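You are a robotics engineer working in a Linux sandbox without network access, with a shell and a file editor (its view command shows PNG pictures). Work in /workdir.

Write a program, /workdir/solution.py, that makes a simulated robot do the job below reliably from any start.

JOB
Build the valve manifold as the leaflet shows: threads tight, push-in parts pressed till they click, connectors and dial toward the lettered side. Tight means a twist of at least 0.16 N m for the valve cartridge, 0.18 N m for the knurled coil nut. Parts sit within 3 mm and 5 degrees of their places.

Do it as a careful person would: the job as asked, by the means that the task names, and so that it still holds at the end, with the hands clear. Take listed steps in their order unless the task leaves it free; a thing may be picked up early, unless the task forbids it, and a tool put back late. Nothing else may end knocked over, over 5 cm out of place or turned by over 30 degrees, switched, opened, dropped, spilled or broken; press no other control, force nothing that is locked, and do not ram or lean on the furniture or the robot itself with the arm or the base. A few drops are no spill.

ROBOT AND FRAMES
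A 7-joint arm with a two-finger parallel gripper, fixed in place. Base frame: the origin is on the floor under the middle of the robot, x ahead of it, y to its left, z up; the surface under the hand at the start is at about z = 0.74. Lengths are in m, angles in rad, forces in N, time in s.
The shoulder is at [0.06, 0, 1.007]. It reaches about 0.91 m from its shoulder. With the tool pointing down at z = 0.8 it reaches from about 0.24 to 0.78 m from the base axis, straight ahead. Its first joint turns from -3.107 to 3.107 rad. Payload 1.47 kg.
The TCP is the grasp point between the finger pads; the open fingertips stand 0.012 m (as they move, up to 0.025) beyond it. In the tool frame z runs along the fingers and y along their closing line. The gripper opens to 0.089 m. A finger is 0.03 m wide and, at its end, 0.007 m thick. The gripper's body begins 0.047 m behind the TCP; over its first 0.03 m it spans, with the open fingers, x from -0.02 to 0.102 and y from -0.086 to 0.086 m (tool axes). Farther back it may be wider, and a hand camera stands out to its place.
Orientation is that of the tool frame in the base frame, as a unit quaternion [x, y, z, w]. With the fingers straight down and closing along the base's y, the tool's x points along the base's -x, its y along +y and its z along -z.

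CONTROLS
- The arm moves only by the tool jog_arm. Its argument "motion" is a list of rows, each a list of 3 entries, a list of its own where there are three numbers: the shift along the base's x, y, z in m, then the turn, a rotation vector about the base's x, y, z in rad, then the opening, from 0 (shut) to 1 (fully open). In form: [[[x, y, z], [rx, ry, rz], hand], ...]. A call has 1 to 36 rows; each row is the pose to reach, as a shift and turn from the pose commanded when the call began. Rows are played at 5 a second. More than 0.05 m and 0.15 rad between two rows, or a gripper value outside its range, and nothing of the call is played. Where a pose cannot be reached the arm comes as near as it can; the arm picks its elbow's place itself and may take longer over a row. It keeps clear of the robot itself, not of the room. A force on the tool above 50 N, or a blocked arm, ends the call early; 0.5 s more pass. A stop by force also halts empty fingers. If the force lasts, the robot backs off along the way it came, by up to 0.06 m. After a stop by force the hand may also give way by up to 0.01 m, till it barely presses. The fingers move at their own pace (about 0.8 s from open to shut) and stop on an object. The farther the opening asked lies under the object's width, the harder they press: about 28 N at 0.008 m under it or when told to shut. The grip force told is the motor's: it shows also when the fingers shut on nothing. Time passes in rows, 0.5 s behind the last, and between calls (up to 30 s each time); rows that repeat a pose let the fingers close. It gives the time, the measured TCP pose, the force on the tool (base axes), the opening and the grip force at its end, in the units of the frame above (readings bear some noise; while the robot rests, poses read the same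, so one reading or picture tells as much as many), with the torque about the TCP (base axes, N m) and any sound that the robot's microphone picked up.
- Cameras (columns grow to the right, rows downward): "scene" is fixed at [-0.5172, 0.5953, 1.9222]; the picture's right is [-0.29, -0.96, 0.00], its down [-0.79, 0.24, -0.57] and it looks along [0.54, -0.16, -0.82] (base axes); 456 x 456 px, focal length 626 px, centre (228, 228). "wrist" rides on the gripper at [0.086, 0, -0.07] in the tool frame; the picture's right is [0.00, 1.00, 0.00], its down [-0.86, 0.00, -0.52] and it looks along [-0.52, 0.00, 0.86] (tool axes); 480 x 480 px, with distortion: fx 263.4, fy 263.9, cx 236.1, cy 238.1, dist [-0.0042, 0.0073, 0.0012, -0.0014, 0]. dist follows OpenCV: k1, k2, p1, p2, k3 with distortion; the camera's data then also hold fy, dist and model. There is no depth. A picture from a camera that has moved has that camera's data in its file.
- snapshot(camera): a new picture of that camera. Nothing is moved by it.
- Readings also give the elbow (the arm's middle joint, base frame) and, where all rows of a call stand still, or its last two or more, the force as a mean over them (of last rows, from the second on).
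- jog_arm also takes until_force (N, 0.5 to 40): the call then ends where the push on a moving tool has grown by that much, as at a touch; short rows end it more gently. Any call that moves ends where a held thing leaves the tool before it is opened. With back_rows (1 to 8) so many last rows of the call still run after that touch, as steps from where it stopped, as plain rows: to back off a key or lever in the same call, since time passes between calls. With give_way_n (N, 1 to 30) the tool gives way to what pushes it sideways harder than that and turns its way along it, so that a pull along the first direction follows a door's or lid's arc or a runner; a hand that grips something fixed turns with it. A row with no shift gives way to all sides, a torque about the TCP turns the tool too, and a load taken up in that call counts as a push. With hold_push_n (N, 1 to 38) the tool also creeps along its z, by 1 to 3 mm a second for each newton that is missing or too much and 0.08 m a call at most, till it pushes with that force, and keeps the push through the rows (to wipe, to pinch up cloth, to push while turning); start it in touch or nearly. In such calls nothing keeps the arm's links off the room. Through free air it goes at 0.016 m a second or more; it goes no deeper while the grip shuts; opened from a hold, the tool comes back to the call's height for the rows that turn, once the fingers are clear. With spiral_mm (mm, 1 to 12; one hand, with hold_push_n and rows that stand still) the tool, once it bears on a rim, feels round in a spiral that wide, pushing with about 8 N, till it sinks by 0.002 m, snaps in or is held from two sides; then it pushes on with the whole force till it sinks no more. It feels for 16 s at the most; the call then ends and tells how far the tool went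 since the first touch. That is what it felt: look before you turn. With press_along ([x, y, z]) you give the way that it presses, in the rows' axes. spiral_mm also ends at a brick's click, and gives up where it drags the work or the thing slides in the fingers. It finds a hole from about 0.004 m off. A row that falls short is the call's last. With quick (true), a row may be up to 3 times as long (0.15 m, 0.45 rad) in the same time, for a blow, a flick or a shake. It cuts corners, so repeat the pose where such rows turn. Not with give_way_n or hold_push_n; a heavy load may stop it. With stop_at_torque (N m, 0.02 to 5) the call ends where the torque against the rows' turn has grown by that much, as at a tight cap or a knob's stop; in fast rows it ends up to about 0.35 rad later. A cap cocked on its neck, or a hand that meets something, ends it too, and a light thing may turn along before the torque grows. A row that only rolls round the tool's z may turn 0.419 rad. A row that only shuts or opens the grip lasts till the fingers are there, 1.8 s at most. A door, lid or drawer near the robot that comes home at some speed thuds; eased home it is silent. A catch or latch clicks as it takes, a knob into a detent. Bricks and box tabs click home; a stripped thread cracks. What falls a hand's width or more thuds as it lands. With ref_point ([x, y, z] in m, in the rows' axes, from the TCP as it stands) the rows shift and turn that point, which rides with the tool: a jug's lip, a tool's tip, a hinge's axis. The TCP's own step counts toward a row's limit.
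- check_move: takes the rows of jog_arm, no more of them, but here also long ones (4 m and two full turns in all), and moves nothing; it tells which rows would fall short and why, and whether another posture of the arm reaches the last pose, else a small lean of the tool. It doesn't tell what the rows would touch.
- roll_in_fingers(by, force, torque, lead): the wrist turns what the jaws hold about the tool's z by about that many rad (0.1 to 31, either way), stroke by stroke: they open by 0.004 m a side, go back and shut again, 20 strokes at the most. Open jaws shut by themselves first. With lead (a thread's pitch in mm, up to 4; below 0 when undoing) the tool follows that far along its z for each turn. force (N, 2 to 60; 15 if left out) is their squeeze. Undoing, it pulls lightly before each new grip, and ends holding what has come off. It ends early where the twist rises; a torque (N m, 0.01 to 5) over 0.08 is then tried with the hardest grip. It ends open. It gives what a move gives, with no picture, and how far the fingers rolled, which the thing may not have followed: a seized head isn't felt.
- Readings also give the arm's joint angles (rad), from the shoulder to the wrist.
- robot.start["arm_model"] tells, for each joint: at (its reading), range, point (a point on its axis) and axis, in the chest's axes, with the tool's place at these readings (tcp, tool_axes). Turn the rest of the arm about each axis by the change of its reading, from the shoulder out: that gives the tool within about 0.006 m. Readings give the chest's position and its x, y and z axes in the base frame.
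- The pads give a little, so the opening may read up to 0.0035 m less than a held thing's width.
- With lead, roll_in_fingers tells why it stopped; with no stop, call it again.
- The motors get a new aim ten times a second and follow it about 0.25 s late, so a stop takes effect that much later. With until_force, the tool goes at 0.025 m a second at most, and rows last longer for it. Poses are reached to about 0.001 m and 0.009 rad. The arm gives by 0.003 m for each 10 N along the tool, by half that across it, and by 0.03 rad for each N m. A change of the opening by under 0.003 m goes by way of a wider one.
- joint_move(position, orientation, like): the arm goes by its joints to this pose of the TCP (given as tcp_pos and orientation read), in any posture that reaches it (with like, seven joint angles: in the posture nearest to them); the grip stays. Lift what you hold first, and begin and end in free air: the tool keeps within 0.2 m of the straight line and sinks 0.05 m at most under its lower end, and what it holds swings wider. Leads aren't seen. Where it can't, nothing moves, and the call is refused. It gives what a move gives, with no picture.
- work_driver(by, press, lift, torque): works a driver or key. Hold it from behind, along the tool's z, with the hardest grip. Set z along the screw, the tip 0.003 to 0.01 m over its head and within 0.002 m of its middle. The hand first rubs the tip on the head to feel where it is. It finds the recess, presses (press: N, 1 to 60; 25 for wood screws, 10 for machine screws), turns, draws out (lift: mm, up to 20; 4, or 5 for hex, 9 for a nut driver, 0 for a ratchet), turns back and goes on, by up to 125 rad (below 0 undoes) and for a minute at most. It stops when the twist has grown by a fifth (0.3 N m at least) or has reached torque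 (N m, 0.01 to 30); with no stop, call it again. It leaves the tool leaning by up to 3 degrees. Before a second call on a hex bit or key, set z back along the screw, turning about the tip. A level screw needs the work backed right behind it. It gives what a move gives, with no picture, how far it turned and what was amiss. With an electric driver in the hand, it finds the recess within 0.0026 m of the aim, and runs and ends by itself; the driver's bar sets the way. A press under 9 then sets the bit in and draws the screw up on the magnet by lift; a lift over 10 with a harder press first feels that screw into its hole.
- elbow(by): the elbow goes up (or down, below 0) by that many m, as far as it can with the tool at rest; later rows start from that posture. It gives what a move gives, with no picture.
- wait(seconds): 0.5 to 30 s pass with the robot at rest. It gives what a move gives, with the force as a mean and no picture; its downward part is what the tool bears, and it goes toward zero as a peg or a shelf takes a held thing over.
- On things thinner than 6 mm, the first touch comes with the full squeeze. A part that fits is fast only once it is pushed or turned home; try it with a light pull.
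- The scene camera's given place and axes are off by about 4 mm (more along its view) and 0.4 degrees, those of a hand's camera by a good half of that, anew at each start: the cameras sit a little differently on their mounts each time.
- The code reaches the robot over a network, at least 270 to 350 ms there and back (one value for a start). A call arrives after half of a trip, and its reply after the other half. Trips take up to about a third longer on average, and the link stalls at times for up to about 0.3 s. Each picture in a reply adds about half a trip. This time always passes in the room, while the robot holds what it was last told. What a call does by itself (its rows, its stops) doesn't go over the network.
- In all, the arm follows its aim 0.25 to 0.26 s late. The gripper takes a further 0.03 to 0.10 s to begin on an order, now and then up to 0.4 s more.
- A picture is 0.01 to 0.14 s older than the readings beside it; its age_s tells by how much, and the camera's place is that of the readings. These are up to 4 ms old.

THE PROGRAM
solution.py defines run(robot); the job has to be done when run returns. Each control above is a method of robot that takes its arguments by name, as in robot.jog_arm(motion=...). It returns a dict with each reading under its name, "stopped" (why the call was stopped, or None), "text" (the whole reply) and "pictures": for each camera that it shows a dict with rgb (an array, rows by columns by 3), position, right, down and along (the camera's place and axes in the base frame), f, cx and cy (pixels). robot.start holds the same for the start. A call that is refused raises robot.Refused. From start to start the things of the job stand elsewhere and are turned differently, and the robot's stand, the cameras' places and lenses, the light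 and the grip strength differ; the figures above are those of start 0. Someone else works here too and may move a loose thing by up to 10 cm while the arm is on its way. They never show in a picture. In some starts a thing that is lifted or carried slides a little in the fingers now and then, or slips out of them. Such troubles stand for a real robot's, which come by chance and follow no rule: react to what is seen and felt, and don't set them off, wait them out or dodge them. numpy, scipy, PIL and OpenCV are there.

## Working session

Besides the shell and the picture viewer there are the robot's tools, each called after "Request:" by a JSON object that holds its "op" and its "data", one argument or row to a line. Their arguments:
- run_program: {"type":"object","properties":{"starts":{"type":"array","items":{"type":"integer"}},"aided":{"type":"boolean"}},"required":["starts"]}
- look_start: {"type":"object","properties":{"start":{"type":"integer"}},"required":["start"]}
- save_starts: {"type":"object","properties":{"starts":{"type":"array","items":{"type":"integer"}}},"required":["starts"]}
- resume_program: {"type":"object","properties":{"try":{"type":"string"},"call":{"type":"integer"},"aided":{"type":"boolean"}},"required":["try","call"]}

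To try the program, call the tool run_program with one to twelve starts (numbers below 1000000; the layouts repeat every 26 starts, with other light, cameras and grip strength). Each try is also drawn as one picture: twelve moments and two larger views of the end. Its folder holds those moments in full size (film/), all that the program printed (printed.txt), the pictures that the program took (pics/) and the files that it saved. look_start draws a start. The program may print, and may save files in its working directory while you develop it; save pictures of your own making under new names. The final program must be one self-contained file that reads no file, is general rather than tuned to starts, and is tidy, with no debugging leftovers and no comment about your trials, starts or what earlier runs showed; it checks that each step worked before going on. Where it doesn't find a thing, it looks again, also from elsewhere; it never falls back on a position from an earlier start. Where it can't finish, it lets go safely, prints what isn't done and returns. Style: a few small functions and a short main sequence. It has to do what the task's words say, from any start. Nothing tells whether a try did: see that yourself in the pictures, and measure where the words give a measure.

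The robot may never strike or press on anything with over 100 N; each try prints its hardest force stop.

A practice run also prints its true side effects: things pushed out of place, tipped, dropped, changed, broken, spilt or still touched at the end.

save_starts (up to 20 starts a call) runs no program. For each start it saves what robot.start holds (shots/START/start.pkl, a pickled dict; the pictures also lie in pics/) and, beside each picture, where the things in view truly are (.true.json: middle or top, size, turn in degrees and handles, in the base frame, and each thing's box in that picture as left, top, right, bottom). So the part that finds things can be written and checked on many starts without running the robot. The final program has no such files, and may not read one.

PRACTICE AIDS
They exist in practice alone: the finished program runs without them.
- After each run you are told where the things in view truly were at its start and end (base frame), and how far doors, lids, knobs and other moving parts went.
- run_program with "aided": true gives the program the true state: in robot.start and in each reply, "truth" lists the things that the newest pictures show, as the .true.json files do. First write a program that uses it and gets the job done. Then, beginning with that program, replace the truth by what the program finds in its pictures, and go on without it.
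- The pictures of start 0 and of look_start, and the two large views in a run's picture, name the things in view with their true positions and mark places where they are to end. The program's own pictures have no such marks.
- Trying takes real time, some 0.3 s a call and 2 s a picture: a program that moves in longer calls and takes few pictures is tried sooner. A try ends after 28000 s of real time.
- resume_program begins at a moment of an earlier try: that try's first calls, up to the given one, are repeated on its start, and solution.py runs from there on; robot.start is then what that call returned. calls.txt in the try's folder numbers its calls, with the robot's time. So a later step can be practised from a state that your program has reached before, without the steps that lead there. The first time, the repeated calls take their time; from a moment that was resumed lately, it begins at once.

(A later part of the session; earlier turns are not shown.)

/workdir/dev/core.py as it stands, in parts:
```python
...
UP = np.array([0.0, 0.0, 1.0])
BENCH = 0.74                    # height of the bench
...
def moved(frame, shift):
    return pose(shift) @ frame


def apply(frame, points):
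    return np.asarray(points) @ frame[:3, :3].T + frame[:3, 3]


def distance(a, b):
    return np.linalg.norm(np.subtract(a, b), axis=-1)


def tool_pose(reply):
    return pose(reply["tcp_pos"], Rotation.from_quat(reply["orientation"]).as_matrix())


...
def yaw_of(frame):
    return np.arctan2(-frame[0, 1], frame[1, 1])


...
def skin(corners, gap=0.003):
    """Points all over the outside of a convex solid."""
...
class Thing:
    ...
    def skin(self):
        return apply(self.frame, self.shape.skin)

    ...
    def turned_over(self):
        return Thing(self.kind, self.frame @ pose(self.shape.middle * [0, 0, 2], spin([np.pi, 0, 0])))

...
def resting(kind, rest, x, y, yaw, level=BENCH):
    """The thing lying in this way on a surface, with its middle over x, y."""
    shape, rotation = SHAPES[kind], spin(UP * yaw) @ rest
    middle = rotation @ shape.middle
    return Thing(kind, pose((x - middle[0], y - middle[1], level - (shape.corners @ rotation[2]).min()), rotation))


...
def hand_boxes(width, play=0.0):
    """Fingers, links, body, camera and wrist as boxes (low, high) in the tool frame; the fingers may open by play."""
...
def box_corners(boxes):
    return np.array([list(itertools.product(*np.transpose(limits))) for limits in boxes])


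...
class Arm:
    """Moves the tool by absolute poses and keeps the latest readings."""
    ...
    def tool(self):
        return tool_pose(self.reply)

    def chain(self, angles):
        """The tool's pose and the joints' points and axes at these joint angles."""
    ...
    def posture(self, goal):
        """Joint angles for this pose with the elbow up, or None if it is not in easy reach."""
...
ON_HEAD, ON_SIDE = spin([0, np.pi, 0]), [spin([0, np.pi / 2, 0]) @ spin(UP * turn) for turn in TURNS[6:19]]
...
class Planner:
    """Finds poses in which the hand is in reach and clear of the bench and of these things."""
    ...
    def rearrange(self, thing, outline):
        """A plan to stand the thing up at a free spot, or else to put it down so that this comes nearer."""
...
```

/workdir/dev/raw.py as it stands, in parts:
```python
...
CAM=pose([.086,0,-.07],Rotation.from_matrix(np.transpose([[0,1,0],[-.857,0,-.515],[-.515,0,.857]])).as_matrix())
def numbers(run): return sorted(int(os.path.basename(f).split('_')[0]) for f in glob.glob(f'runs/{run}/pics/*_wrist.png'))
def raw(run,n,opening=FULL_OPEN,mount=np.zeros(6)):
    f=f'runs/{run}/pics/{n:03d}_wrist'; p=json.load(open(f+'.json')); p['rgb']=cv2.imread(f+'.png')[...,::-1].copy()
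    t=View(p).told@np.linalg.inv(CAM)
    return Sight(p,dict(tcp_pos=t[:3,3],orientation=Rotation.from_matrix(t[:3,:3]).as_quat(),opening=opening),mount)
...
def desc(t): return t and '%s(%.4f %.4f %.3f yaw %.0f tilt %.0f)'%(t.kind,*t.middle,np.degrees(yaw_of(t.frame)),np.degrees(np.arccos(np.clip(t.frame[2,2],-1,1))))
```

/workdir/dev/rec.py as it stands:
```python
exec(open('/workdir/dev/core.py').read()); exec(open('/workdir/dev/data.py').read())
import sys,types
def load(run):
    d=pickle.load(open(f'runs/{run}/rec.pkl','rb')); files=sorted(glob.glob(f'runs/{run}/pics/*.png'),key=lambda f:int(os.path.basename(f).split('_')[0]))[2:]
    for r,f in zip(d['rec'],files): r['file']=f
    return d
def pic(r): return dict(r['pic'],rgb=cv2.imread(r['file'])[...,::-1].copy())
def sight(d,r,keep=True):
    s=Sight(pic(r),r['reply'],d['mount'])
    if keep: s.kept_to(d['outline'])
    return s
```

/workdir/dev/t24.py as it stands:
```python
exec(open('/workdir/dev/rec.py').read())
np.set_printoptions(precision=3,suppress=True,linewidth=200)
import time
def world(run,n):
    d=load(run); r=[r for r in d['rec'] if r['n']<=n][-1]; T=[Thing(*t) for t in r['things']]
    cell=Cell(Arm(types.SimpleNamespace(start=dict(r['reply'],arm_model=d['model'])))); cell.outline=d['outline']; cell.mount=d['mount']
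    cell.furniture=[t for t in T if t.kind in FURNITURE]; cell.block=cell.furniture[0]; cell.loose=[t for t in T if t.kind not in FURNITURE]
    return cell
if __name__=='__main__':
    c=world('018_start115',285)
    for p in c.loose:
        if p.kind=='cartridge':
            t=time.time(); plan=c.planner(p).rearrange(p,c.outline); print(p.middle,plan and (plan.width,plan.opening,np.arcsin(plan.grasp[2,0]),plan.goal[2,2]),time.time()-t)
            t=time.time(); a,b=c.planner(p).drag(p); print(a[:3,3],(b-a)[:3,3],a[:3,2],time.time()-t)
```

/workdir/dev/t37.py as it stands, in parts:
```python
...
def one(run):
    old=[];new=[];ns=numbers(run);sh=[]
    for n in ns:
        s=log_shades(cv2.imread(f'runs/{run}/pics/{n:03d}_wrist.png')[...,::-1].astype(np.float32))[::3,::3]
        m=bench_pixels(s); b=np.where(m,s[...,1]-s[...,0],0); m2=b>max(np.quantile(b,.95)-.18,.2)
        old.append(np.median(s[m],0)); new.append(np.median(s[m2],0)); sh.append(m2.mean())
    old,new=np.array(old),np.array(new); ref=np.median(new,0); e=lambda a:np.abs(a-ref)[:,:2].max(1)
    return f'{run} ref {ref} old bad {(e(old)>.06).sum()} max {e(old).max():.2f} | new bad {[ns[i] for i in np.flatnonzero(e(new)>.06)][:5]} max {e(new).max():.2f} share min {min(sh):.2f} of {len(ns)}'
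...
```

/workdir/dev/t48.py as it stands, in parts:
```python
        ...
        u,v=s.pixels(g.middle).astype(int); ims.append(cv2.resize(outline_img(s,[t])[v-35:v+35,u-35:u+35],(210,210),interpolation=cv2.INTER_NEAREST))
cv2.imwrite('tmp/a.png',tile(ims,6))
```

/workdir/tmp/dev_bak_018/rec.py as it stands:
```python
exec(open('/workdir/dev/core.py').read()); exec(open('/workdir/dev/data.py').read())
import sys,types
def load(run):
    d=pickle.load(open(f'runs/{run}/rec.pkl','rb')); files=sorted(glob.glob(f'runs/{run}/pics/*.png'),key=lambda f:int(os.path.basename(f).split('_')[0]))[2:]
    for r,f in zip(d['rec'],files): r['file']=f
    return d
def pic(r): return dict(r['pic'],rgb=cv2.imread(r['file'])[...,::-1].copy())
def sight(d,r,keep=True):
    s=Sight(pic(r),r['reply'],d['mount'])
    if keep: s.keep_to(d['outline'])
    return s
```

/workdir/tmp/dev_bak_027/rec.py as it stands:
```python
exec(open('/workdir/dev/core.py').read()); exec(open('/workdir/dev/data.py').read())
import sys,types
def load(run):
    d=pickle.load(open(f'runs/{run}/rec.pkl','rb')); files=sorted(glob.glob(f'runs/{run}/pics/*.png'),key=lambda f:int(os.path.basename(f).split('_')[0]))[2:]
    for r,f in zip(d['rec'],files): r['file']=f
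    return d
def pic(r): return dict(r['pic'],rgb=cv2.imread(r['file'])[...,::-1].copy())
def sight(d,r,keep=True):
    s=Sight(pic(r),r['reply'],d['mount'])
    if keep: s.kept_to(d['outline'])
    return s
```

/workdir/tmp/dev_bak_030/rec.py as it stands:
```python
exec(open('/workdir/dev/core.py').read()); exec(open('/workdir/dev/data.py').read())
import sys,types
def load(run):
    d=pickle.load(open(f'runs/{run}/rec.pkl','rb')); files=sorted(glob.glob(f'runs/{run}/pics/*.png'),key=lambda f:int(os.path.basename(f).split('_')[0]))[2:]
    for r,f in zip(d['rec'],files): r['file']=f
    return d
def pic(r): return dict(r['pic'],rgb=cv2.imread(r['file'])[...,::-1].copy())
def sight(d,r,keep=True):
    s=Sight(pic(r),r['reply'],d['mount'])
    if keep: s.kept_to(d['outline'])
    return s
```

```bash
cd /workdir; cat dev/c_view.py dev/d_sight.py
```

```text
# ---------------------------------------------------------------- pictures

class View:
    """A picture freed of distortion, with its camera's place corrected by the mount's error."""

    def __init__(self, picture, mount=np.zeros(6)):
        self.lens = np.array([[picture["f"], 0, picture["cx"]],
                              [0, picture.get("fy", picture["f"]), picture["cy"]], [0, 0, 1]])
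        height, width = picture["rgb"].shape[:2]
        maps = cv2.initUndistortRectifyMap(self.lens, np.array(picture.get("dist", np.zeros(5))), None,
                                           self.lens, (width, height), cv2.CV_32F)
        self.rgb = cv2.remap(picture["rgb"], *maps, cv2.INTER_CUBIC, borderMode=cv2.BORDER_REPLICATE).astype(np.float32)
        axes = np.transpose([picture["right"], picture["down"], picture["along"]])
        self.told = pose(picture["position"], Rotation.from_matrix(axes).as_matrix())
        self.remount(mount)

    def remount(self, mount):
        self.frame = self.told @ pose(mount[:3], spin(mount[3:]))
        self.eye = self.frame[:3, 3]
        self.matrix = self.frame[:3, :3] @ self.lens.T

    def pixels(self, points):
        rays = (points - self.eye) @ self.matrix
        return rays[..., :2] / np.maximum(rays[..., 2:], 1e-3)

    def on_plane(self, pixels, height):
        pixels = np.asarray(pixels, float)
        rays = np.concatenate([pixels, np.ones_like(pixels[..., :1])], -1) @ np.linalg.inv(self.matrix)
        return self.eye + rays * (height - self.eye[2]) / rays[..., 2:]

    def sample(self, image, points):
        """The image's values at a two-dimensional array of points in space."""
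        pixels = self.pixels(points).astype(np.float32)
        return cv2.remap(image, pixels[..., 0], pixels[..., 1], cv2.INTER_LINEAR)


def grid(frame, xs, ys):
    x, y = np.meshgrid(xs, ys)
    return apply(frame, np.dstack([x, y, 0 * x]))


# ---------------------------------------------------------------- the block

def dark_spots(view):
    """Middles of the round dark spots of about a bore's size at the height of the block's top."""
    span = np.arange(-0.4, 0.4, 0.001)
    points = grid(pose(view.on_plane((240, 160), DECK)), span, span)
    grey = view.sample(view.rgb[..., 1], points)
    around = cv2.morphologyEx(grey, cv2.MORPH_CLOSE, np.ones((25, 25), np.uint8))
    _, _, stats, middles = cv2.connectedComponentsWithStats((grey < 0.75 * around).astype(np.uint8))
    return np.array([points[round(v), round(u), :2] for (_, _, w, h, area), (u, v) in zip(stats, middles)
                     if 8 <= min(w, h) and max(w, h) <= min(25, 1.4 * min(w, h)) and area > 0.5 * w * h])


def match_bores(spots):
    """The block's pose if its pattern of bores is among these spots."""
    best, found = 5.5, None
    spots, bores = spots.reshape(-1, 2) @ [1, 1j], BORES[:, :2] @ [1, 1j]
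    for a, b in itertools.permutations(spots, 2):
        for i, j in ((0, 4), (5, 7), (1, 3)):
            turn = (b - a) / (bores[j] - bores[i])
            if abs(abs(turn) - 1) < 0.04:
                origin = a - turn * bores[i]
                misses = np.abs((origin + turn * bores)[:, None] - spots).min(1)
                score = np.clip(1.5 - misses / 0.004, 0, 1).sum()
                if score > best:
                    best, found = score, flat_pose(origin.real, origin.imag, DECK, np.angle(turn))
    return found


def bore_rims(view, block, bores, reach):
    """For each bore in sight, the pixels at which the picture turns from dark to light around it."""
    turns = np.linspace(0, 2 * np.pi, 36, endpoint=False)
    spokes = np.c_[np.cos(turns), np.sin(turns), 0 * turns]
    rims = []
    for index in bores:
        x, y, radius = BORES[index]
        radii = radius + np.linspace(-reach, reach, 41)
        points = apply(block, [x, y, 0] + spokes[:, None] * radii[:, None])
        pixels = view.pixels(points)
        if pixels.min() > 2 and pixels[..., 0].max() < 477 and pixels[..., 1].max() < 275:
            rise = np.gradient(cv2.GaussianBlur(view.sample(view.rgb[..., 1], points), (9, 1), 2), axis=1)
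            rims.append((view, index, pixels[np.arange(len(turns)), rise.argmax(1)]))
    return rims


def rim_misses(rims, block):
    """How far, in mm, the rims' pixels lie from the bores of a block at this pose."""
    misses = [np.linalg.norm(view.on_plane(pixels, DECK) - apply(block, [*BORES[index, :2], 0]), axis=1)
              - BORES[index, 2] for view, index, pixels in rims]
    return 1000 * np.concatenate([miss - 0.8 * np.median(miss) for miss in misses])    # glare narrows a bore


def calibrate(views, block):
    """Finds the block's pose and the hand camera's mounting error from views from several sides."""
    def misses(values):
        for view in views:
            view.remount(values[3:])
        return np.r_[rim_misses(rims, flat_pose(*values[:2], DECK, values[2])), values[3:] * 100]

    values = np.r_[block[:2, 3], yaw_of(block), np.zeros(6)]
    seen = [match_bores(dark_spots(view)) for view in views]
    rims = [rim for view, at in zip(views, seen) if at is not None for rim in bore_rims(view, at, range(8), 0.003)]
    for _ in range(2):
        if len(rims) < 8:
            raise Trouble("the block's bores are not seen")
        values = least_squares(misses, values, loss="soft_l1", f_scale=0.2, x_scale=1e-3).x
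        error = np.median(np.abs(misses(values)))
        block = flat_pose(*values[:2], DECK, values[2])
        rims = [rim for view in views for rim in bore_rims(view, block, range(8), 0.0015)]
    return block, values[3:], error


def edge_offsets(view, block, reach):
    """How far out the edge of the block's top is seen at points all round it, and how its x, y and yaw bear on that."""
    corners = np.array([(-114, -20, 0), (114, -20, 0), (114, 88, 0), (-114, 88, 0)]) / 1000
    sides = np.roll(corners, -1, axis=0) - corners
    points = np.vstack([corners + share * sides for share in np.linspace(0.06, 0.94, 40)])
    normals = np.tile(np.cross(sides, UP) / np.linalg.norm(sides, axis=1)[:, None], (40, 1))
    offsets = np.linspace(-reach, reach, 61)
    red = view.sample(view.rgb[..., 0], apply(block, points[:, None] + normals[:, None] * offsets[:, None]))
    return (offsets[np.gradient(cv2.GaussianBlur(red, (13, 1), 3), axis=1).argmin(1)],
            np.c_[normals[:, :2], np.cross(points, normals)[:, 2]])


def follow_edges(view, block, usual):
    """The block's pose near this one at which its edges have their usual offsets, or None if there is none."""
    for reach in (0.01, 0.004, 0.0025):
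        offsets, effects = edge_offsets(view, block, reach)
        fit = least_squares(lambda values: effects @ values + usual - offsets, np.zeros(3), loss="cauchy",
                            f_scale=reach / 8, x_scale=1e-3, gtol=None)
        block = block @ flat_pose(*fit.x[:2], 0, fit.x[2])
    return block if (np.abs(fit.fun) < 0.0006).reshape(-1, 2).mean(0).min() > 0.45 else None


# ---------------------------------------------------------------- finding things

# Each colour as a mixture of (share, three means, three spreads) of a pixel's
# log red/green, log blue/green and log green, taken relative to the bench around it.
COLOURS = {
    BLUE: [(0.87, 0.00, 0.00, 0.00, 0.021, 0.015, 0.09), (0.10, -0.01, 0.00, -0.41, 0.034, 0.022, 0.20),
           (0.03, -0.02, 0.01, -0.85, 0.050, 0.035, 0.30)],
    RED: [(0.64, 1.18, -0.24, -0.50, 0.110, 0.040, 0.18), (0.36, 0.98, -0.15, -0.72, 0.210, 0.060, 0.40)],
    GREEN: [(0.70, -0.40, -0.59, 0.18, 0.130, 0.110, 0.12), (0.30, -0.63, -0.51, -0.65, 0.180, 0.130, 0.35)],
    BRASS: [(0.42, 0.30, -0.65, 0.01, 0.050, 0.150, 0.42), (0.39, 0.44, -1.10, 0.14, 0.040, 0.170, 0.35),
            (0.19, 0.13, -0.41, -0.41, 0.060, 0.140, 0.20)],
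    GAUZE: [(0.40, 0.25, -0.43, -0.91, 0.090, 0.160, 0.30), (0.30, 0.59, -1.24, -1.33, 0.100, 0.340, 0.37),
            (0.30, 0.36, -0.75, -0.27, 0.070, 0.230, 0.35)],
    BLACK: [(0.60, 0.19, -0.16, -0.65, 0.032, 0.025, 0.28), (0.40, 0.07, -0.07, -1.25, 0.090, 0.080, 0.43)],
    GREY: [(0.56, 0.19, -0.17, 0.18, 0.028, 0.021, 0.22), (0.26, 0.13, -0.13, -0.30, 0.035, 0.028, 0.25),
           (0.18, 0.04, -0.06, -0.70, 0.044, 0.033, 0.28)],
    STEEL: [(0.58, 0.19, -0.17, 0.30, 0.040, 0.030, 0.35), (0.24, 0.09, -0.10, -0.53, 0.057, 0.043, 0.46),
            (0.18, 0.00, -0.02, -0.41, 0.043, 0.028, 0.17)],
    CREAM: [(0.70, 0.24, -0.22, 0.69, 0.025, 0.018, 0.18), (0.30, 0.20, -0.19, 0.20, 0.040, 0.030, 0.35)],
    BAND: [(0.74, -0.26, 0.36, -0.81, 0.100, 0.085, 0.39), (0.26, -0.03, 0.08, -1.03, 0.100, 0.100, 0.42)],
    ORANGE: [(0.59, 0.29, -0.27, -0.35, 0.047, 0.049, 0.34), (0.41, 0.43, -0.44, -0.28, 0.061, 0.120, 0.29)],
}
# Fronts that the outline does not tell: the turn in doubt, the colours of the mark and of what is around it,
# the shade in which they differ, and by how much at least.
FRONTS = {"gauge": (np.pi, CREAM, BLACK, 2, 0.4), "connector": (np.pi / 2, ORANGE, GREY, 0, 0.04)}
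FURNITURE = ("block", "rack", "leaflet")
PARTS = tuple(kind for kind in SHAPES if kind not in FURNITURE)


def log_shades(rgb):
    """Log red/green, log blue/green and log green of each pixel."""
    red, green, blue = np.log(np.maximum(cv2.GaussianBlur(rgb, (0, 0), 0.5), 0) + 8).transpose(2, 0, 1)
    return np.dstack([red - green, blue - green, green])


def bench_pixels(shades):
    """Whatever the colour cast, the bench is the bluest thing in sight, but for the coils' narrow bands."""
    blueness = shades[..., 1] - shades[..., 0]
    blueness *= (shades[..., 2] > 3.7) & (blueness < 0.85)
    return blueness > max(np.quantile(blueness, 0.985) - 0.18, 0.15)


def colour_shades(rgb):
    """The shades of each pixel, less those of the bench around it."""
    shades = log_shades(rgb)
    bench = bench_pixels(shades)
    if bench.mean() < 0.01:
        raise Trouble("the bench is not in sight")
    bench &= (np.abs(shades - np.median(shades[bench], 0)) < (0.09, 0.06, 0.6)).all(2)
    sums = cv2.resize(np.dstack([shades, bench]) * bench[..., None], (60, 60), interpolation=cv2.INTER_AREA)
    sums = cv2.GaussianBlur(sums, (0, 0), 3) + 0.01 * sums.mean((0, 1))
    return shades - cv2.resize(sums[..., :3] / sums[..., 3:], shades.shape[1::-1])


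def colour_evidence(shades):
    """How strongly each pixel speaks for each colour, from 0 to 100."""
    layers = []
    for mixture in map(np.float32, COLOURS.values()):
        density = sum(part[0] / part[4:].prod() * np.exp(np.square(shades - part[1:4]) @ (-0.5 / part[4:] ** 2))
                      for part in mixture)
        layers.append(np.minimum(20 * np.log1p(density), 100).astype(np.int8))
    return np.dstack(layers)


def draw(canvas, rays, label, corner=0, step=1):
    """Fills the outline of these rays, which are points times a view's matrix."""
    rays = rays[rays[:, 2] > 0.01]
    if len(rays):
        outline = ((rays[:, :2] / rays[:, 2:] - corner) * (16 / step)).astype(np.int32)
        cv2.fillConvexPoly(canvas, cv2.convexHull(outline), label, shift=4)


class Sight(View):
    """A view with the evidence for each colour, wherever the hand is not in the way."""

    def __init__(self, picture, reply, mount):
        super().__init__(picture, mount)
        self.shades = colour_shades(self.rgb)
        self.evidence = colour_evidence(self.shades)
        hand = np.zeros(self.rgb.shape[:2], np.uint8)
        for corners in apply(tool_pose(reply), box_corners(hand_boxes(reply["opening"])[:7])):
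            draw(hand, (corners - self.eye) @ self.matrix, 1)
        self.evidence[cv2.dilate(hand, np.ones((7, 7))) > 0] = 0

    def kept_to(self, outline):
        """This sight, without all that is not seen against the bench with this outline."""
        inside = np.zeros(self.rgb.shape[:2], np.uint8)
        draw(inside, (outline - self.eye) @ self.matrix, 1)
        self.evidence[inside == 0] = 0
        return self


def bench_outline(sights, known):
    """Points along the edge of the bench, as far as these sights show it near the robot or it is known."""
    span = np.arange(-1.1, 1.1, 0.003)
    points = grid(pose(SHOULDER * [1, 1, 0] + UP * BENCH), span, span)
    blue = np.any([sight.sample(cv2.erode(sight.evidence[..., BLUE].astype(np.uint8), np.ones((3, 3))), points) > 90
                   for sight in sights], axis=0)
    _, labels, stats, _ = cv2.connectedComponentsWithStats(blue.astype(np.uint8))
    bench = (labels == 1 + stats[1:, cv2.CC_STAT_AREA].argmax()).astype(np.uint8)
    if len(known):      # later looks come from beyond the edge too, and see the bench's blue sides
        bench = cv2.erode(bench, np.ones((15, 15)))
    points = np.vstack([known, points[bench > 0]])
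    corners = points[ConvexHull(points[:, :2]).vertices]
    return np.linspace(corners, np.roll(corners, -1, axis=0), 50, endpoint=False).reshape(-1, 3)


class Patch:
    """A cut-out of a sight around a point. It tells how well a thing would fit in there among the known others."""

    def __init__(self, sight, others, point=None, radius=None):
        self.sight, size = sight, np.array(sight.rgb.shape[1::-1])
        self.corner, end, self.step = 0 * size, size, 1
        if point is not None:
            pixels = sight.pixels(box_corners([(point - radius, point + radius)])[0])
            self.corner, end = np.clip([pixels.min(0), pixels.max(0)], 0, size).astype(int)
            self.step = 1 + (end - self.corner).max() // 170
        evidence = sight.evidence[self.corner[1]:end[1]:self.step, self.corner[0]:end[0]:self.step].copy()
        self.seen = evidence.any(2)
        self.index = len(COLOURS) * np.arange(self.seen.size).reshape(self.seen.shape)
        known = np.full(self.seen.shape, -1, np.int8)
        for other in others if self.seen.any() else ():
            labels = self.render(other)
            if labels.any():
                known = np.where(labels, np.maximum(known, evidence.take(self.index + labels)), known)
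                if point is not None and other.hides(point, sight.eye):
                    self.seen &= labels == 0
        self.covered = known >= 0
        self.gain = (evidence - np.where(self.covered, known, evidence[..., BLUE])[..., None]) * self.seen[..., None]
        self.gain[..., BLUE] = 0

    def render(self, thing):
        """The thing's colour at each pixel."""
        canvas, shape, rotation = np.zeros(self.seen.shape, np.uint8), thing.shape, thing.frame[:3, :3]
        eye = (self.sight.eye - thing.frame[:3, 3]) @ rotation
        matrix = rotation.T @ self.sight.matrix
        for index in np.argsort(-np.square(shape.middles - eye).sum(1)):
            colour, corners, *marks = shape.solids[index]
            draw(canvas, (corners - eye) @ matrix, colour, self.corner, self.step)
            for colour, corners in marks:
                flat = np.ptp(corners, axis=0).argmin()
                if (eye - corners[0])[flat] * (corners[0] - shape.middles[index])[flat] > 0:
                    draw(canvas, (corners - eye) @ matrix, colour, self.corner, self.step)
        return canvas


def patches_at(sights, others, point, radius):
    return [patch for patch in (Patch(sight, others, point, radius) for sight in sights) if patch.seen.any()]


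def score(thing, patches):
    return sum(patch.gain.take(patch.index + patch.render(thing)).sum() * patch.step ** 2 for patch in patches)


def quality(thing, patches):
    """The mean gain over the thing's pixels: above 30 or so where it is there, below 0 where it is not."""
    area = sum(np.count_nonzero(patch.render(thing) * patch.seen) * patch.step ** 2 for patch in patches)
    return score(thing, patches) / max(area, 40)


def settle(thing, patches, step, last_step):
    """Shifts and turns the thing to where the patches show it best; gives its score too."""
    best = score(thing, patches)
    while step >= last_step:
        before = best
        for move in np.vstack([np.eye(3), -np.eye(3)]) @ spin(-UP * yaw_of(thing.frame)) * step:
            trial = thing.nudged(move * [1, 1, 0], 1.5 * move[2] / thing.shape.radius)
            if (value := score(trial, patches)) > best:
                best, thing = value, trial
        step /= 1 if best > before else 2
    return best, thing


def refit(thing, sights, others, step=0.002):
    """The thing where these sights show it best, or None if they do not show it about there."""
    patches = patches_at(sights, others, thing.middle, thing.shape.radius + 2 * step)
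    thing = settle(thing, patches, step, 0.0002)[1]
    return thing if quality(thing, patches) > 22 else None


def faced(thing, sights):
    """The thing, turned about its own axis if that brings its dial or stripe to where the sights show it."""
    def contrast(trial, sight):
        labels, shade = Patch(sight, []).render(trial) * sight.evidence.any(2), sight.shades[..., channel]
        return (shade[labels == mark] - np.median(shade[labels == ground]) - least).sum() if ground in labels else 0

    if thing is None or thing.kind not in FRONTS:
        return thing
    turn, mark, ground, channel, least = FRONTS[thing.kind]
    return max(thing, Thing(thing.kind, thing.frame @ flat_pose(0, 0, 0, turn)),
               key=lambda trial: sum(contrast(trial, sight) for sight in sights))


def identify(sight, pixel, sights, others, kinds, level):
    """The thing of one of these kinds that best explains what is seen around this pixel, if any does."""
    def first(pairs, count):
        return sorted(pairs, key=lambda pair: -pair[0])[:count]

    point, radius = sight.on_plane(pixel, level + 0.015), 1.3 * max(SHAPES[kind].radius for kind in kinds) + 0.005
    patches, guesses = patches_at([sight], others, point, radius), []
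    for kind in kinds:
        for rest in SHAPES[kind].rests:
            place = sight.on_plane(pixel, min(resting(kind, rest, 0, 0, 0, level).middle[2], level + 0.025))
            thing = resting(kind, rest, *place[:2], 0, level)
            turned = [thing.nudged(0, yaw) for yaw in np.arange(12) * np.pi / 6]
            guesses += first([(score(thing, patches), thing) for thing in turned], 2)
            if abs(rest[2, 2]) < 0.5:       # from one side, a lying thing may look much the same end for end
                guesses.append((guesses[-2][0], guesses[-2][1].nudged(0, np.pi)))
    guesses = [settle(thing, patches, thing.shape.radius / 5, thing.shape.radius / 11)
               for _, thing in first(guesses, 38)]
    patches = patches_at(sights, others, point, radius)
    guesses = [settle(thing, patches, thing.shape.radius / 8, 0.001)
               for _, thing in first([(score(thing, patches), thing) for _, thing in guesses], 10)]
    _, thing = max(guesses, key=lambda guess: guess[0] * (1 if guess[1].upright else 0.95))
    return refit(thing, sights, others, thing.shape.radius / 12)


def blobs(sight, known, least, support):
    """The spots of some least area on the support that no known thing accounts for, as (pixels, middle pixel)."""
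    patch, taken = Patch(sight, known), Patch(sight, [thing for thing in known if thing is not support]).covered
    if support:
        taken |= patch.render(support) == 0
    pitch = (sight.eye[2] - BENCH) / sight.lens[0, 0]
    strange = (patch.gain > 35).any(2) & (cv2.dilate(taken.astype(np.uint8), np.ones((5, 5))) == 0)
    strange = cv2.morphologyEx(strange.astype(np.uint8), cv2.MORPH_CLOSE, np.ones((3, 3)))
    strange = cv2.morphologyEx(strange, cv2.MORPH_OPEN, np.ones((1 + round(0.004 / pitch),) * 2))
    _, _, stats, middles = cv2.connectedComponentsWithStats(strange)
    return [(area, pixel) for area, pixel in zip(stats[1:, cv2.CC_STAT_AREA], middles[1:]) if area * pitch ** 2 > least]


def discover(sights, known, kinds, around, within, least=6e-5, support=None):
    """The things of these kinds that account for the blobs near a place, on the bench or on a support."""
    found, tried, level = [], [], support.skin()[:, 2].max() if support else BENCH
    for _ in range(3):
        spots = [(*blob, sight) for sight in sights for blob in blobs(sight, known + found, least, support)]
        count = len(found)
        for _, pixel, sight in sorted(spots, key=lambda spot: -spot[0]):
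            point = sight.on_plane(pixel, level + 0.015)
            taken = any(distance(sight.pixels(thing.skin()), pixel).min() < 6 for thing in found[count:])
            fresh = all(distance(point, other) > 0.008 for other in tried)
            if distance(point[:2], around[:2]) < within and fresh and not taken:
                tried.append(point)
                found += filter(None, [identify(sight, pixel, sights, known + found, kinds, level)])
        if len(found) == count:
            break
    for _ in range(len(found)):
        thing = found.pop(0)
        found += filter(None, [faced(refit(thing, sights, known + found), sights)])
    return found
```

```bash
cd /workdir; cat > dev/t61.py <<'E'
exec(open('/workdir/dev/rec.py').read())
np.set_printoptions(precision=1,suppress=True,linewidth=200)
n=0
for f in sorted(glob.glob('runs/*/rec.pkl')):
    try: d=pickle.load(open(f,'rb'))
    except Exception as e: continue
    for r in d['rec']:
        if r.get('truth') and r.get('hold') is not None and r.get('step') and (r['who'].startswith('fit') or 'feel_in' in r['who'] or 'follow_block' in r['who']) and r['reply']['opening']>0.005 and r['reply']['gripper_force']>10:
            kind=r['step'][0]; tool=tool_pose(r['reply']); t=Thing(kind,tool@np.linalg.inv(r['hold']))
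            c=[u for u in r['truth'] if u['name'].endswith(kind)]
            if not c: continue
            u=min(c,key=lambda u:distance(u['centre'],t.middle)); e=(np.array(u['centre'])-t.middle)@tool[:3,:3]*1000; n+=1
            if np.abs(e).max()>2 or u['tilt']>2: print(f.split('/')[1],r['n'],kind,e,u['tilt'],r['who'][:20])
print(n)
E
python dev/t61.py | tail -40
```

```text
027_start147 1124 stopper [ -29.9 -352.4   83.3] 0 fit
027_start148 1019 stopper [-153.7 -179.4  155.4] 90 look<look_over<look_
027_start148 1022 stopper [-104.8 -157.8   81.4] 90 fit
027_start148 1384 coil [-3.2 -2.8  0.2] 154 look<look_over<look_
027_start148 1386 coil [-3.  -2.8  1. ] 154 fit
027_start148 1637 coil [2.5 0.5 1.5] 152 look<look_over<look_
027_start148 1639 coil [ 2.6 -0.3  1. ] 152 fit
027_start148 1696 coil [2.9 1.4 1.5] 152 look<look_over<look_
027_start148 1698 coil [2.5 1.3 1.2] 152 fit
027_start148 1867 nut [0.2 0.2 0. ] 180 look<look_over<look_
027_start148 1870 nut [ 0.5  0.2 -0.4] 180 fit
027_start148 1922 nut [-0.   0.5  0. ] 180 look<look_over<look_
027_start148 1925 nut [-0.4  0.5 -0.5] 180 fit
027_start148 1977 nut [ 0.5 -0.   0.3] 180 look<look_over<look_
027_start148 1980 nut [-0.4 -0.6  0.2] 180 fit
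027_start149 152 strainer [-0.2 -0.1 -0. ] 180 look<look_over<look_
027_start149 155 strainer [ 0.3  0.5 -0.5] 180 fit
027_start149 1057 stopper [ 1.2 -0.7  2.5] 0 look<look_over<look_
027_start149 1060 stopper [0.6 0.1 2.2] 0 fit
027_start149 1296 stopper [-0.2 -0.6  2.2] 0 look<look_over<look_
027_start149 1299 stopper [-0.1  0.5  2.7] 0 fit
027_start150 1257 stopper [ 15.1 -89.5 122.4] 0 look<look_over<look_
027_start150 1260 stopper [ 15.  -45.1  48.1] 0 fit
027_start150 1634 nut [ 0.3 -0.1 -0. ] 180 look<look_over<look_
027_start150 1637 nut [ 0.6  0.1 -0.2] 180 fit
027_start150 1688 nut [ 1.2 -0.2 -0.2] 180 look<look_over<look_
027_start150 1691 nut [ 0.3 -0.5  0.1] 180 fit
027_start150 1785 nut [ 0.1 -0.5 -0.5] 180 look<look_over<look_
027_start150 1788 nut [ 0.7  0.1 -0.2] 180 fit
028_start151 92 strainer [ 0.3  1.1 -0.2] 180 look<look_over<look_
028_start151 95 strainer [ 0.2 -0.3 -0.3] 180 fit
028_start151 453 nut [-0.2  0.5  0.2] 180 look<look_over<look_
028_start151 456 nut [-0.4 -0.2  0.1] 180 fit
028_start152 406 nut [ 0.6 -0.5  0.2] 180 look<look_over<look_
028_start152 409 nut [ 0.6 -0.2  0.6] 180 fit
028_start153 297 nut [-0.6 -0.3  0.5] 180 look<look_over<look_
028_start153 300 nut [-0.6  0.2 -0.3] 180 fit
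028_start155 430 nut [0.2 0.  0.6] 180 look<look_over<look_
028_start155 433 nut [-0.2 -0.4  0.1] 180 fit
784
```

```bash
cd /workdir; cat > dev/t62.py <<'E'
exec(open('/workdir/dev/raw.py').read())
d=pickle.load(open('tmp/n251.pkl','rb')); st=pickle.load(open('shots/17/start.pkl','rb'))
class R: start=st
arm=Arm(R); things=[Thing(*t) for t in d['things']]
for yaw in range(0,360,23):
    nut=resting('nut',np.eye(3),.5805,.1796,np.radians(yaw)).turned_over()
    nut2=resting('nut',ON_HEAD,.5805,.1796,np.radians(yaw))
    for n in nut,nut2:
        plan=Planner(arm,things,0).rearrange(n,d['outline'])
        print(yaw,desc(n),'->',plan and (desc(Thing('nut',plan.goal)),round(np.arcsin(plan.grasp[2,0]),2),round(np.degrees(yaw_of(plan.grasp)))),end=' | ')
    print()
E
time python dev/t62.py; cat dev/t28.py
```

```text
0 nut(0.5805 0.1796 0.748 yaw -180 tilt 180) -> ('nut(0.5800 0.1800 0.748 yaw 139 tilt 180)', np.float64(0.0), -165) | 0 nut(0.5805 0.1796 0.748 yaw -0 tilt 180) -> ('nut(0.5400 0.1200 0.754 yaw 14 tilt 90)', np.float64(1.13), -135) | 
23 nut(0.5805 0.1796 0.748 yaw -157 tilt 180) -> ('nut(0.5800 0.1800 0.748 yaw 139 tilt 180)', np.float64(0.0), -157) | 23 nut(0.5805 0.1796 0.748 yaw 23 tilt 180) -> ('nut(0.5200 0.2400 0.754 yaw 28 tilt 90)', np.float64(1.13), -127) | 
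46 nut(0.5805 0.1796 0.748 yaw -134 tilt 180) -> ('nut(0.5800 0.1800 0.748 yaw 139 tilt 180)', np.float64(0.0), -164) | 46 nut(0.5805 0.1796 0.748 yaw 46 tilt 180) -> ('nut(0.5400 0.1200 0.754 yaw 14 tilt 90)', np.float64(1.13), -134) | 
69 nut(0.5805 0.1796 0.748 yaw -111 tilt 180) -> ('nut(0.5800 0.1800 0.748 yaw -41 tilt 180)', np.float64(0.0), -156) | 69 nut(0.5805 0.1796 0.748 yaw 69 tilt 180) -> ('nut(0.5400 0.1200 0.754 yaw 14 tilt 90)', np.float64(1.13), -126) | 
92 nut(0.5805 0.1796 0.748 yaw -88 tilt 180) -> ('nut(0.5800 0.1800 0.748 yaw -41 tilt 180)', np.float64(0.0), -163) | 92 nut(0.5805 0.1796 0.748 yaw 92 tilt 180) -> ('nut(0.5400 0.1200 0.754 yaw 14 tilt 90)', np.float64(1.13), -133) | 
115 nut(0.5805 0.1796 0.748 yaw -65 tilt 180) -> ('nut(0.5800 0.1800 0.748 yaw -41 tilt 180)', np.float64(0.0), -155) | 115 nut(0.5805 0.1796 0.748 yaw 115 tilt 180) -> ('nut(0.5200 0.2400 0.754 yaw 28 tilt 90)', np.float64(1.13), -125) | 
138 nut(0.5805 0.1796 0.748 yaw -42 tilt 180) -> ('nut(0.5200 0.2400 0.754 yaw 46 tilt 90)', np.float64(1.13), -132) | 138 nut(0.5805 0.1796 0.748 yaw 138 tilt 180) -> ('nut(0.5400 0.1200 0.754 yaw -121 tilt 90)', np.float64(1.13), -132) | 
161 nut(0.5805 0.1796 0.748 yaw -19 tilt 180) -> ('nut(0.5400 0.1200 0.754 yaw 14 tilt 90)', np.float64(1.13), -124) | 161 nut(0.5805 0.1796 0.748 yaw 161 tilt 180) -> ('nut(0.5800 0.1800 0.748 yaw 139 tilt 180)', np.float64(0.0), -154) | 
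184 nut(0.5805 0.1796 0.748 yaw 4 tilt 180) -> ('nut(0.5400 0.1200 0.754 yaw 14 tilt 90)', np.float64(1.13), -131) | 184 nut(0.5805 0.1796 0.748 yaw -176 tilt 180) -> ('nut(0.5800 0.1800 0.748 yaw 139 tilt 180)', np.float64(0.0), -161) | 
207 nut(0.5805 0.1796 0.748 yaw 27 tilt 180) -> ('nut(0.5400 0.1200 0.754 yaw 14 tilt 90)', np.float64(1.13), -123) | 207 nut(0.5805 0.1796 0.748 yaw -153 tilt 180) -> ('nut(0.5800 0.1800 0.748 yaw 139 tilt 180)', np.float64(0.0), -168) | 
230 nut(0.5805 0.1796 0.748 yaw 50 tilt 180) -> ('nut(0.5200 0.2400 0.754 yaw 28 tilt 90)', np.float64(1.13), -130) | 230 nut(0.5805 0.1796 0.748 yaw -130 tilt 180) -> ('nut(0.5800 0.1800 0.748 yaw 139 tilt 180)', np.float64(0.0), -160) | 
253 nut(0.5805 0.1796 0.748 yaw 73 tilt 180) -> ('nut(0.5400 0.1200 0.754 yaw 14 tilt 90)', np.float64(1.13), -122) | 253 nut(0.5805 0.1796 0.748 yaw -107 tilt 180) -> ('nut(0.5800 0.1800 0.748 yaw -41 tilt 180)', np.float64(0.0), -167) | 
276 nut(0.5805 0.1796 0.748 yaw 96 tilt 180) -> ('nut(0.5200 0.2400 0.754 yaw 28 tilt 90)', np.float64(1.13), -129) | 276 nut(0.5805 0.1796 0.748 yaw -84 tilt 180) -> ('nut(0.5800 0.1800 0.748 yaw -41 tilt 180)', np.float64(0.0), -159) | 
299 nut(0.5805 0.1796 0.748 yaw 119 tilt 180) -> ('nut(0.5400 0.1200 0.754 yaw 14 tilt 90)', np.float64(1.13), -121) | 299 nut(0.5805 0.1796 0.748 yaw -61 tilt 180) -> ('nut(0.5800 0.1800 0.748 yaw -41 tilt 180)', np.float64(0.0), -166) | 
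322 nut(0.5805 0.1796 0.748 yaw 142 tilt 180) -> ('nut(0.5400 0.1200 0.754 yaw -121 tilt 90)', np.float64(1.13), -128) | 322 nut(0.5805 0.1796 0.748 yaw -38 tilt 180) -> ('nut(0.5400 0.1200 0.754 yaw 32 tilt 90)', np.float64(1.13), -128) | 
345 nut(0.5805 0.1796 0.748 yaw 165 tilt 180) -> ('nut(0.5800 0.1800 0.748 yaw 139 tilt 180)', np.float64(0.0), -165) | 345 nut(0.5805 0.1796 0.748 yaw -15 tilt 180) -> ('nut(0.5400 0.1200 0.754 yaw 14 tilt 90)', np.float64(1.13), -135) | 
__name__='x'; exec(open('/workdir/dev/t24.py').read())
c=world('026_start143',420)
base=[t for t in c.loose if distance(t.middle,[.5,-.22,.75])>.03]
rng=np.random.default_rng(0)
for kind in sys.argv[1:]:
 for ri,rest in list(enumerate(SHAPES[kind].rests+[spin([0,np.pi,0])]*(kind=="nut")))[1:]:
  for xy in ((.5018,-.2216),(.4,.5))*(3 if kind=="coil" else 1):
    c.loose=[t for t in base if distance(t.middle[:2],xy)>.1]; c.furniture=[t for t in c.furniture if t.kind!='rack']
    p=resting(kind,rest,*xy,rng.uniform(0,6.3)); out=[]; t=time.time()
    for i in range(5):
        plan=c.planner().rearrange(p,c.outline)
        out.append(plan and 'w %.1f lean %.2f -> %.0f'%(1000*plan.width,np.arcsin(plan.grasp[2,0]),plan.goal[2,2]))
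        if not plan: break
        p=Thing(kind,plan.goal); p=resting(kind,p.frame[:3,:3],*p.middle[:2],0)
        if p.upright: break
    print(kind,ri,xy,out,round(time.time()-t,1),flush=True)
real	1m12.626s
user	1m12.728s
sys	0m0.040s
```

```bash
cd /workdir; cat > dev/t63.py <<'E'
exec(open('/workdir/dev/raw.py').read())
d=pickle.load(open('tmp/n251.pkl','rb')); st=pickle.load(open('shots/17/start.pkl','rb'))
class R: start=st
arm=Arm(R); things=[Thing(*t) for t in d['things']]
s=raw('032_start251',685); tool=moved(s.told@np.linalg.inv(CAM),-UP*.06)
print(tool, np.arcsin(tool[2,0]))
a=arm.posture(tool); print(a); print(arm.chain(a)[1])
for t in things:
    if t.kind=='connector':
        loc=(t.skin()-tool[:3,3])@tool[:3,:3]
        print(desc(t),loc.min(0),loc.max(0))
        for lo,hi in hand_boxes(.031,.006):
            print('   ',np.linalg.norm(np.maximum(0,np.maximum(lo-loc,loc-hi)),axis=1).min().round(4),end='')
        print()
print([round((apply(tool,c)[:,2].min()-BENCH),4) for c in box_corners(hand_boxes(.043))])
E
python dev/t63.py; sed -n 628,634p runs/032_start251/calls.txt; grep -h -A6 "^PICK.*lean 1\.\|^PICK.*lean 0.97" runs/02[6-9]*/log.txt runs/03*/log.txt | grep -E "^PICK|feel_to<pick" | cut -c1-190 | awk '/^PICK/{p=substr($0,1,100);n=0;next} n++==0{print p; print}' | tail -40
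```

```text
[[-0.256  0.804 -0.537  0.528]
 [ 0.345  0.595  0.726  0.151]
 [ 0.903  0.001 -0.429  0.764]
 [ 0.     0.     0.     1.   ]] 1.1273652263204557
[-0.052  0.951  0.     1.468  0.773  1.629 -2.605]
[[ 0.06   0.     1.007]
 [ 0.06   0.     1.007]
 [ 0.298 -0.012  1.177]
 [ 0.329 -0.014  1.135]
 [ 0.613 -0.029  0.929]
 [ 0.613 -0.029  0.929]
 [ 0.609  0.042  0.829]]
connector(0.4598 0.1898 0.757 yaw 15 tilt 0) [ 0.002 -0.049  0.049] [ 0.044 -0.015  0.091]
    0.0482    0.051    0.0789    0.0266    0.0313    0.0679    0.0962    0.1262    0.0932    0.2092
connector(0.6039 0.0405 0.757 yaw 109 tilt 0) [-0.086 -0.021 -0.136] [-0.045  0.011 -0.095]
    0.074    0.074    0.0722    0.0685    0.0685    0.0666    0.0296    0.0026    0.0446    0.0241
[np.float64(0.0007), np.float64(0.0029), np.float64(0.0156), np.float64(0.0007), np.float64(0.0028), np.float64(0.0155), np.float64(0.0264), np.float64(0.0194), np.float64(0.0432), np.float64(0.0388)]
628 1338.5 s jog_arm
629 1338.8 s snapshot
630 1342.4 s jog_arm
631 1344.2 s jog_arm
632 1346.9 s joint_move
633 1348.8 s joint_move
634 1349.1 s snapshot
```

```bash
cd /workdir; cat > dev/t64.py <<'E'
exec(open('/workdir/dev/raw.py').read())
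rows=[]
for run in sorted(os.path.basename(f) for f in glob.glob('runs/032*')):
    ns=numbers(run); ps=[json.load(open(f'runs/{run}/pics/{n:03d}_wrist.json'))['position'] for n in ns]
    held=[n for n,p,q in zip(ns[1:],ps[1:],ps) if abs(p[2]-1.002)<.005 and q[2]<.96]
    ims=[]
    for n in held:
        im=cv2.imread(f'runs/{run}/pics/{n:03d}_wrist.png')[220:400,190:282]; im=(255*(im/255)**.6).astype('uint8'); cv2.putText(im,str(n),(2,10),0,.35,(0,255,255),1); ims.append(im)
    rows.append(np.hstack((ims+[ims[0]*0]*22)[:21])); print(run,len(held))
cv2.imwrite('tmp/a.png',np.vstack(rows))
E
python dev/t64.py
```

```text
032_start235 18
032_start239 18
032_start240 18
032_start242 18
032_start244 18
032_start246 18
032_start247 18
032_start251 19
032_start253 18
032_start257 18
```

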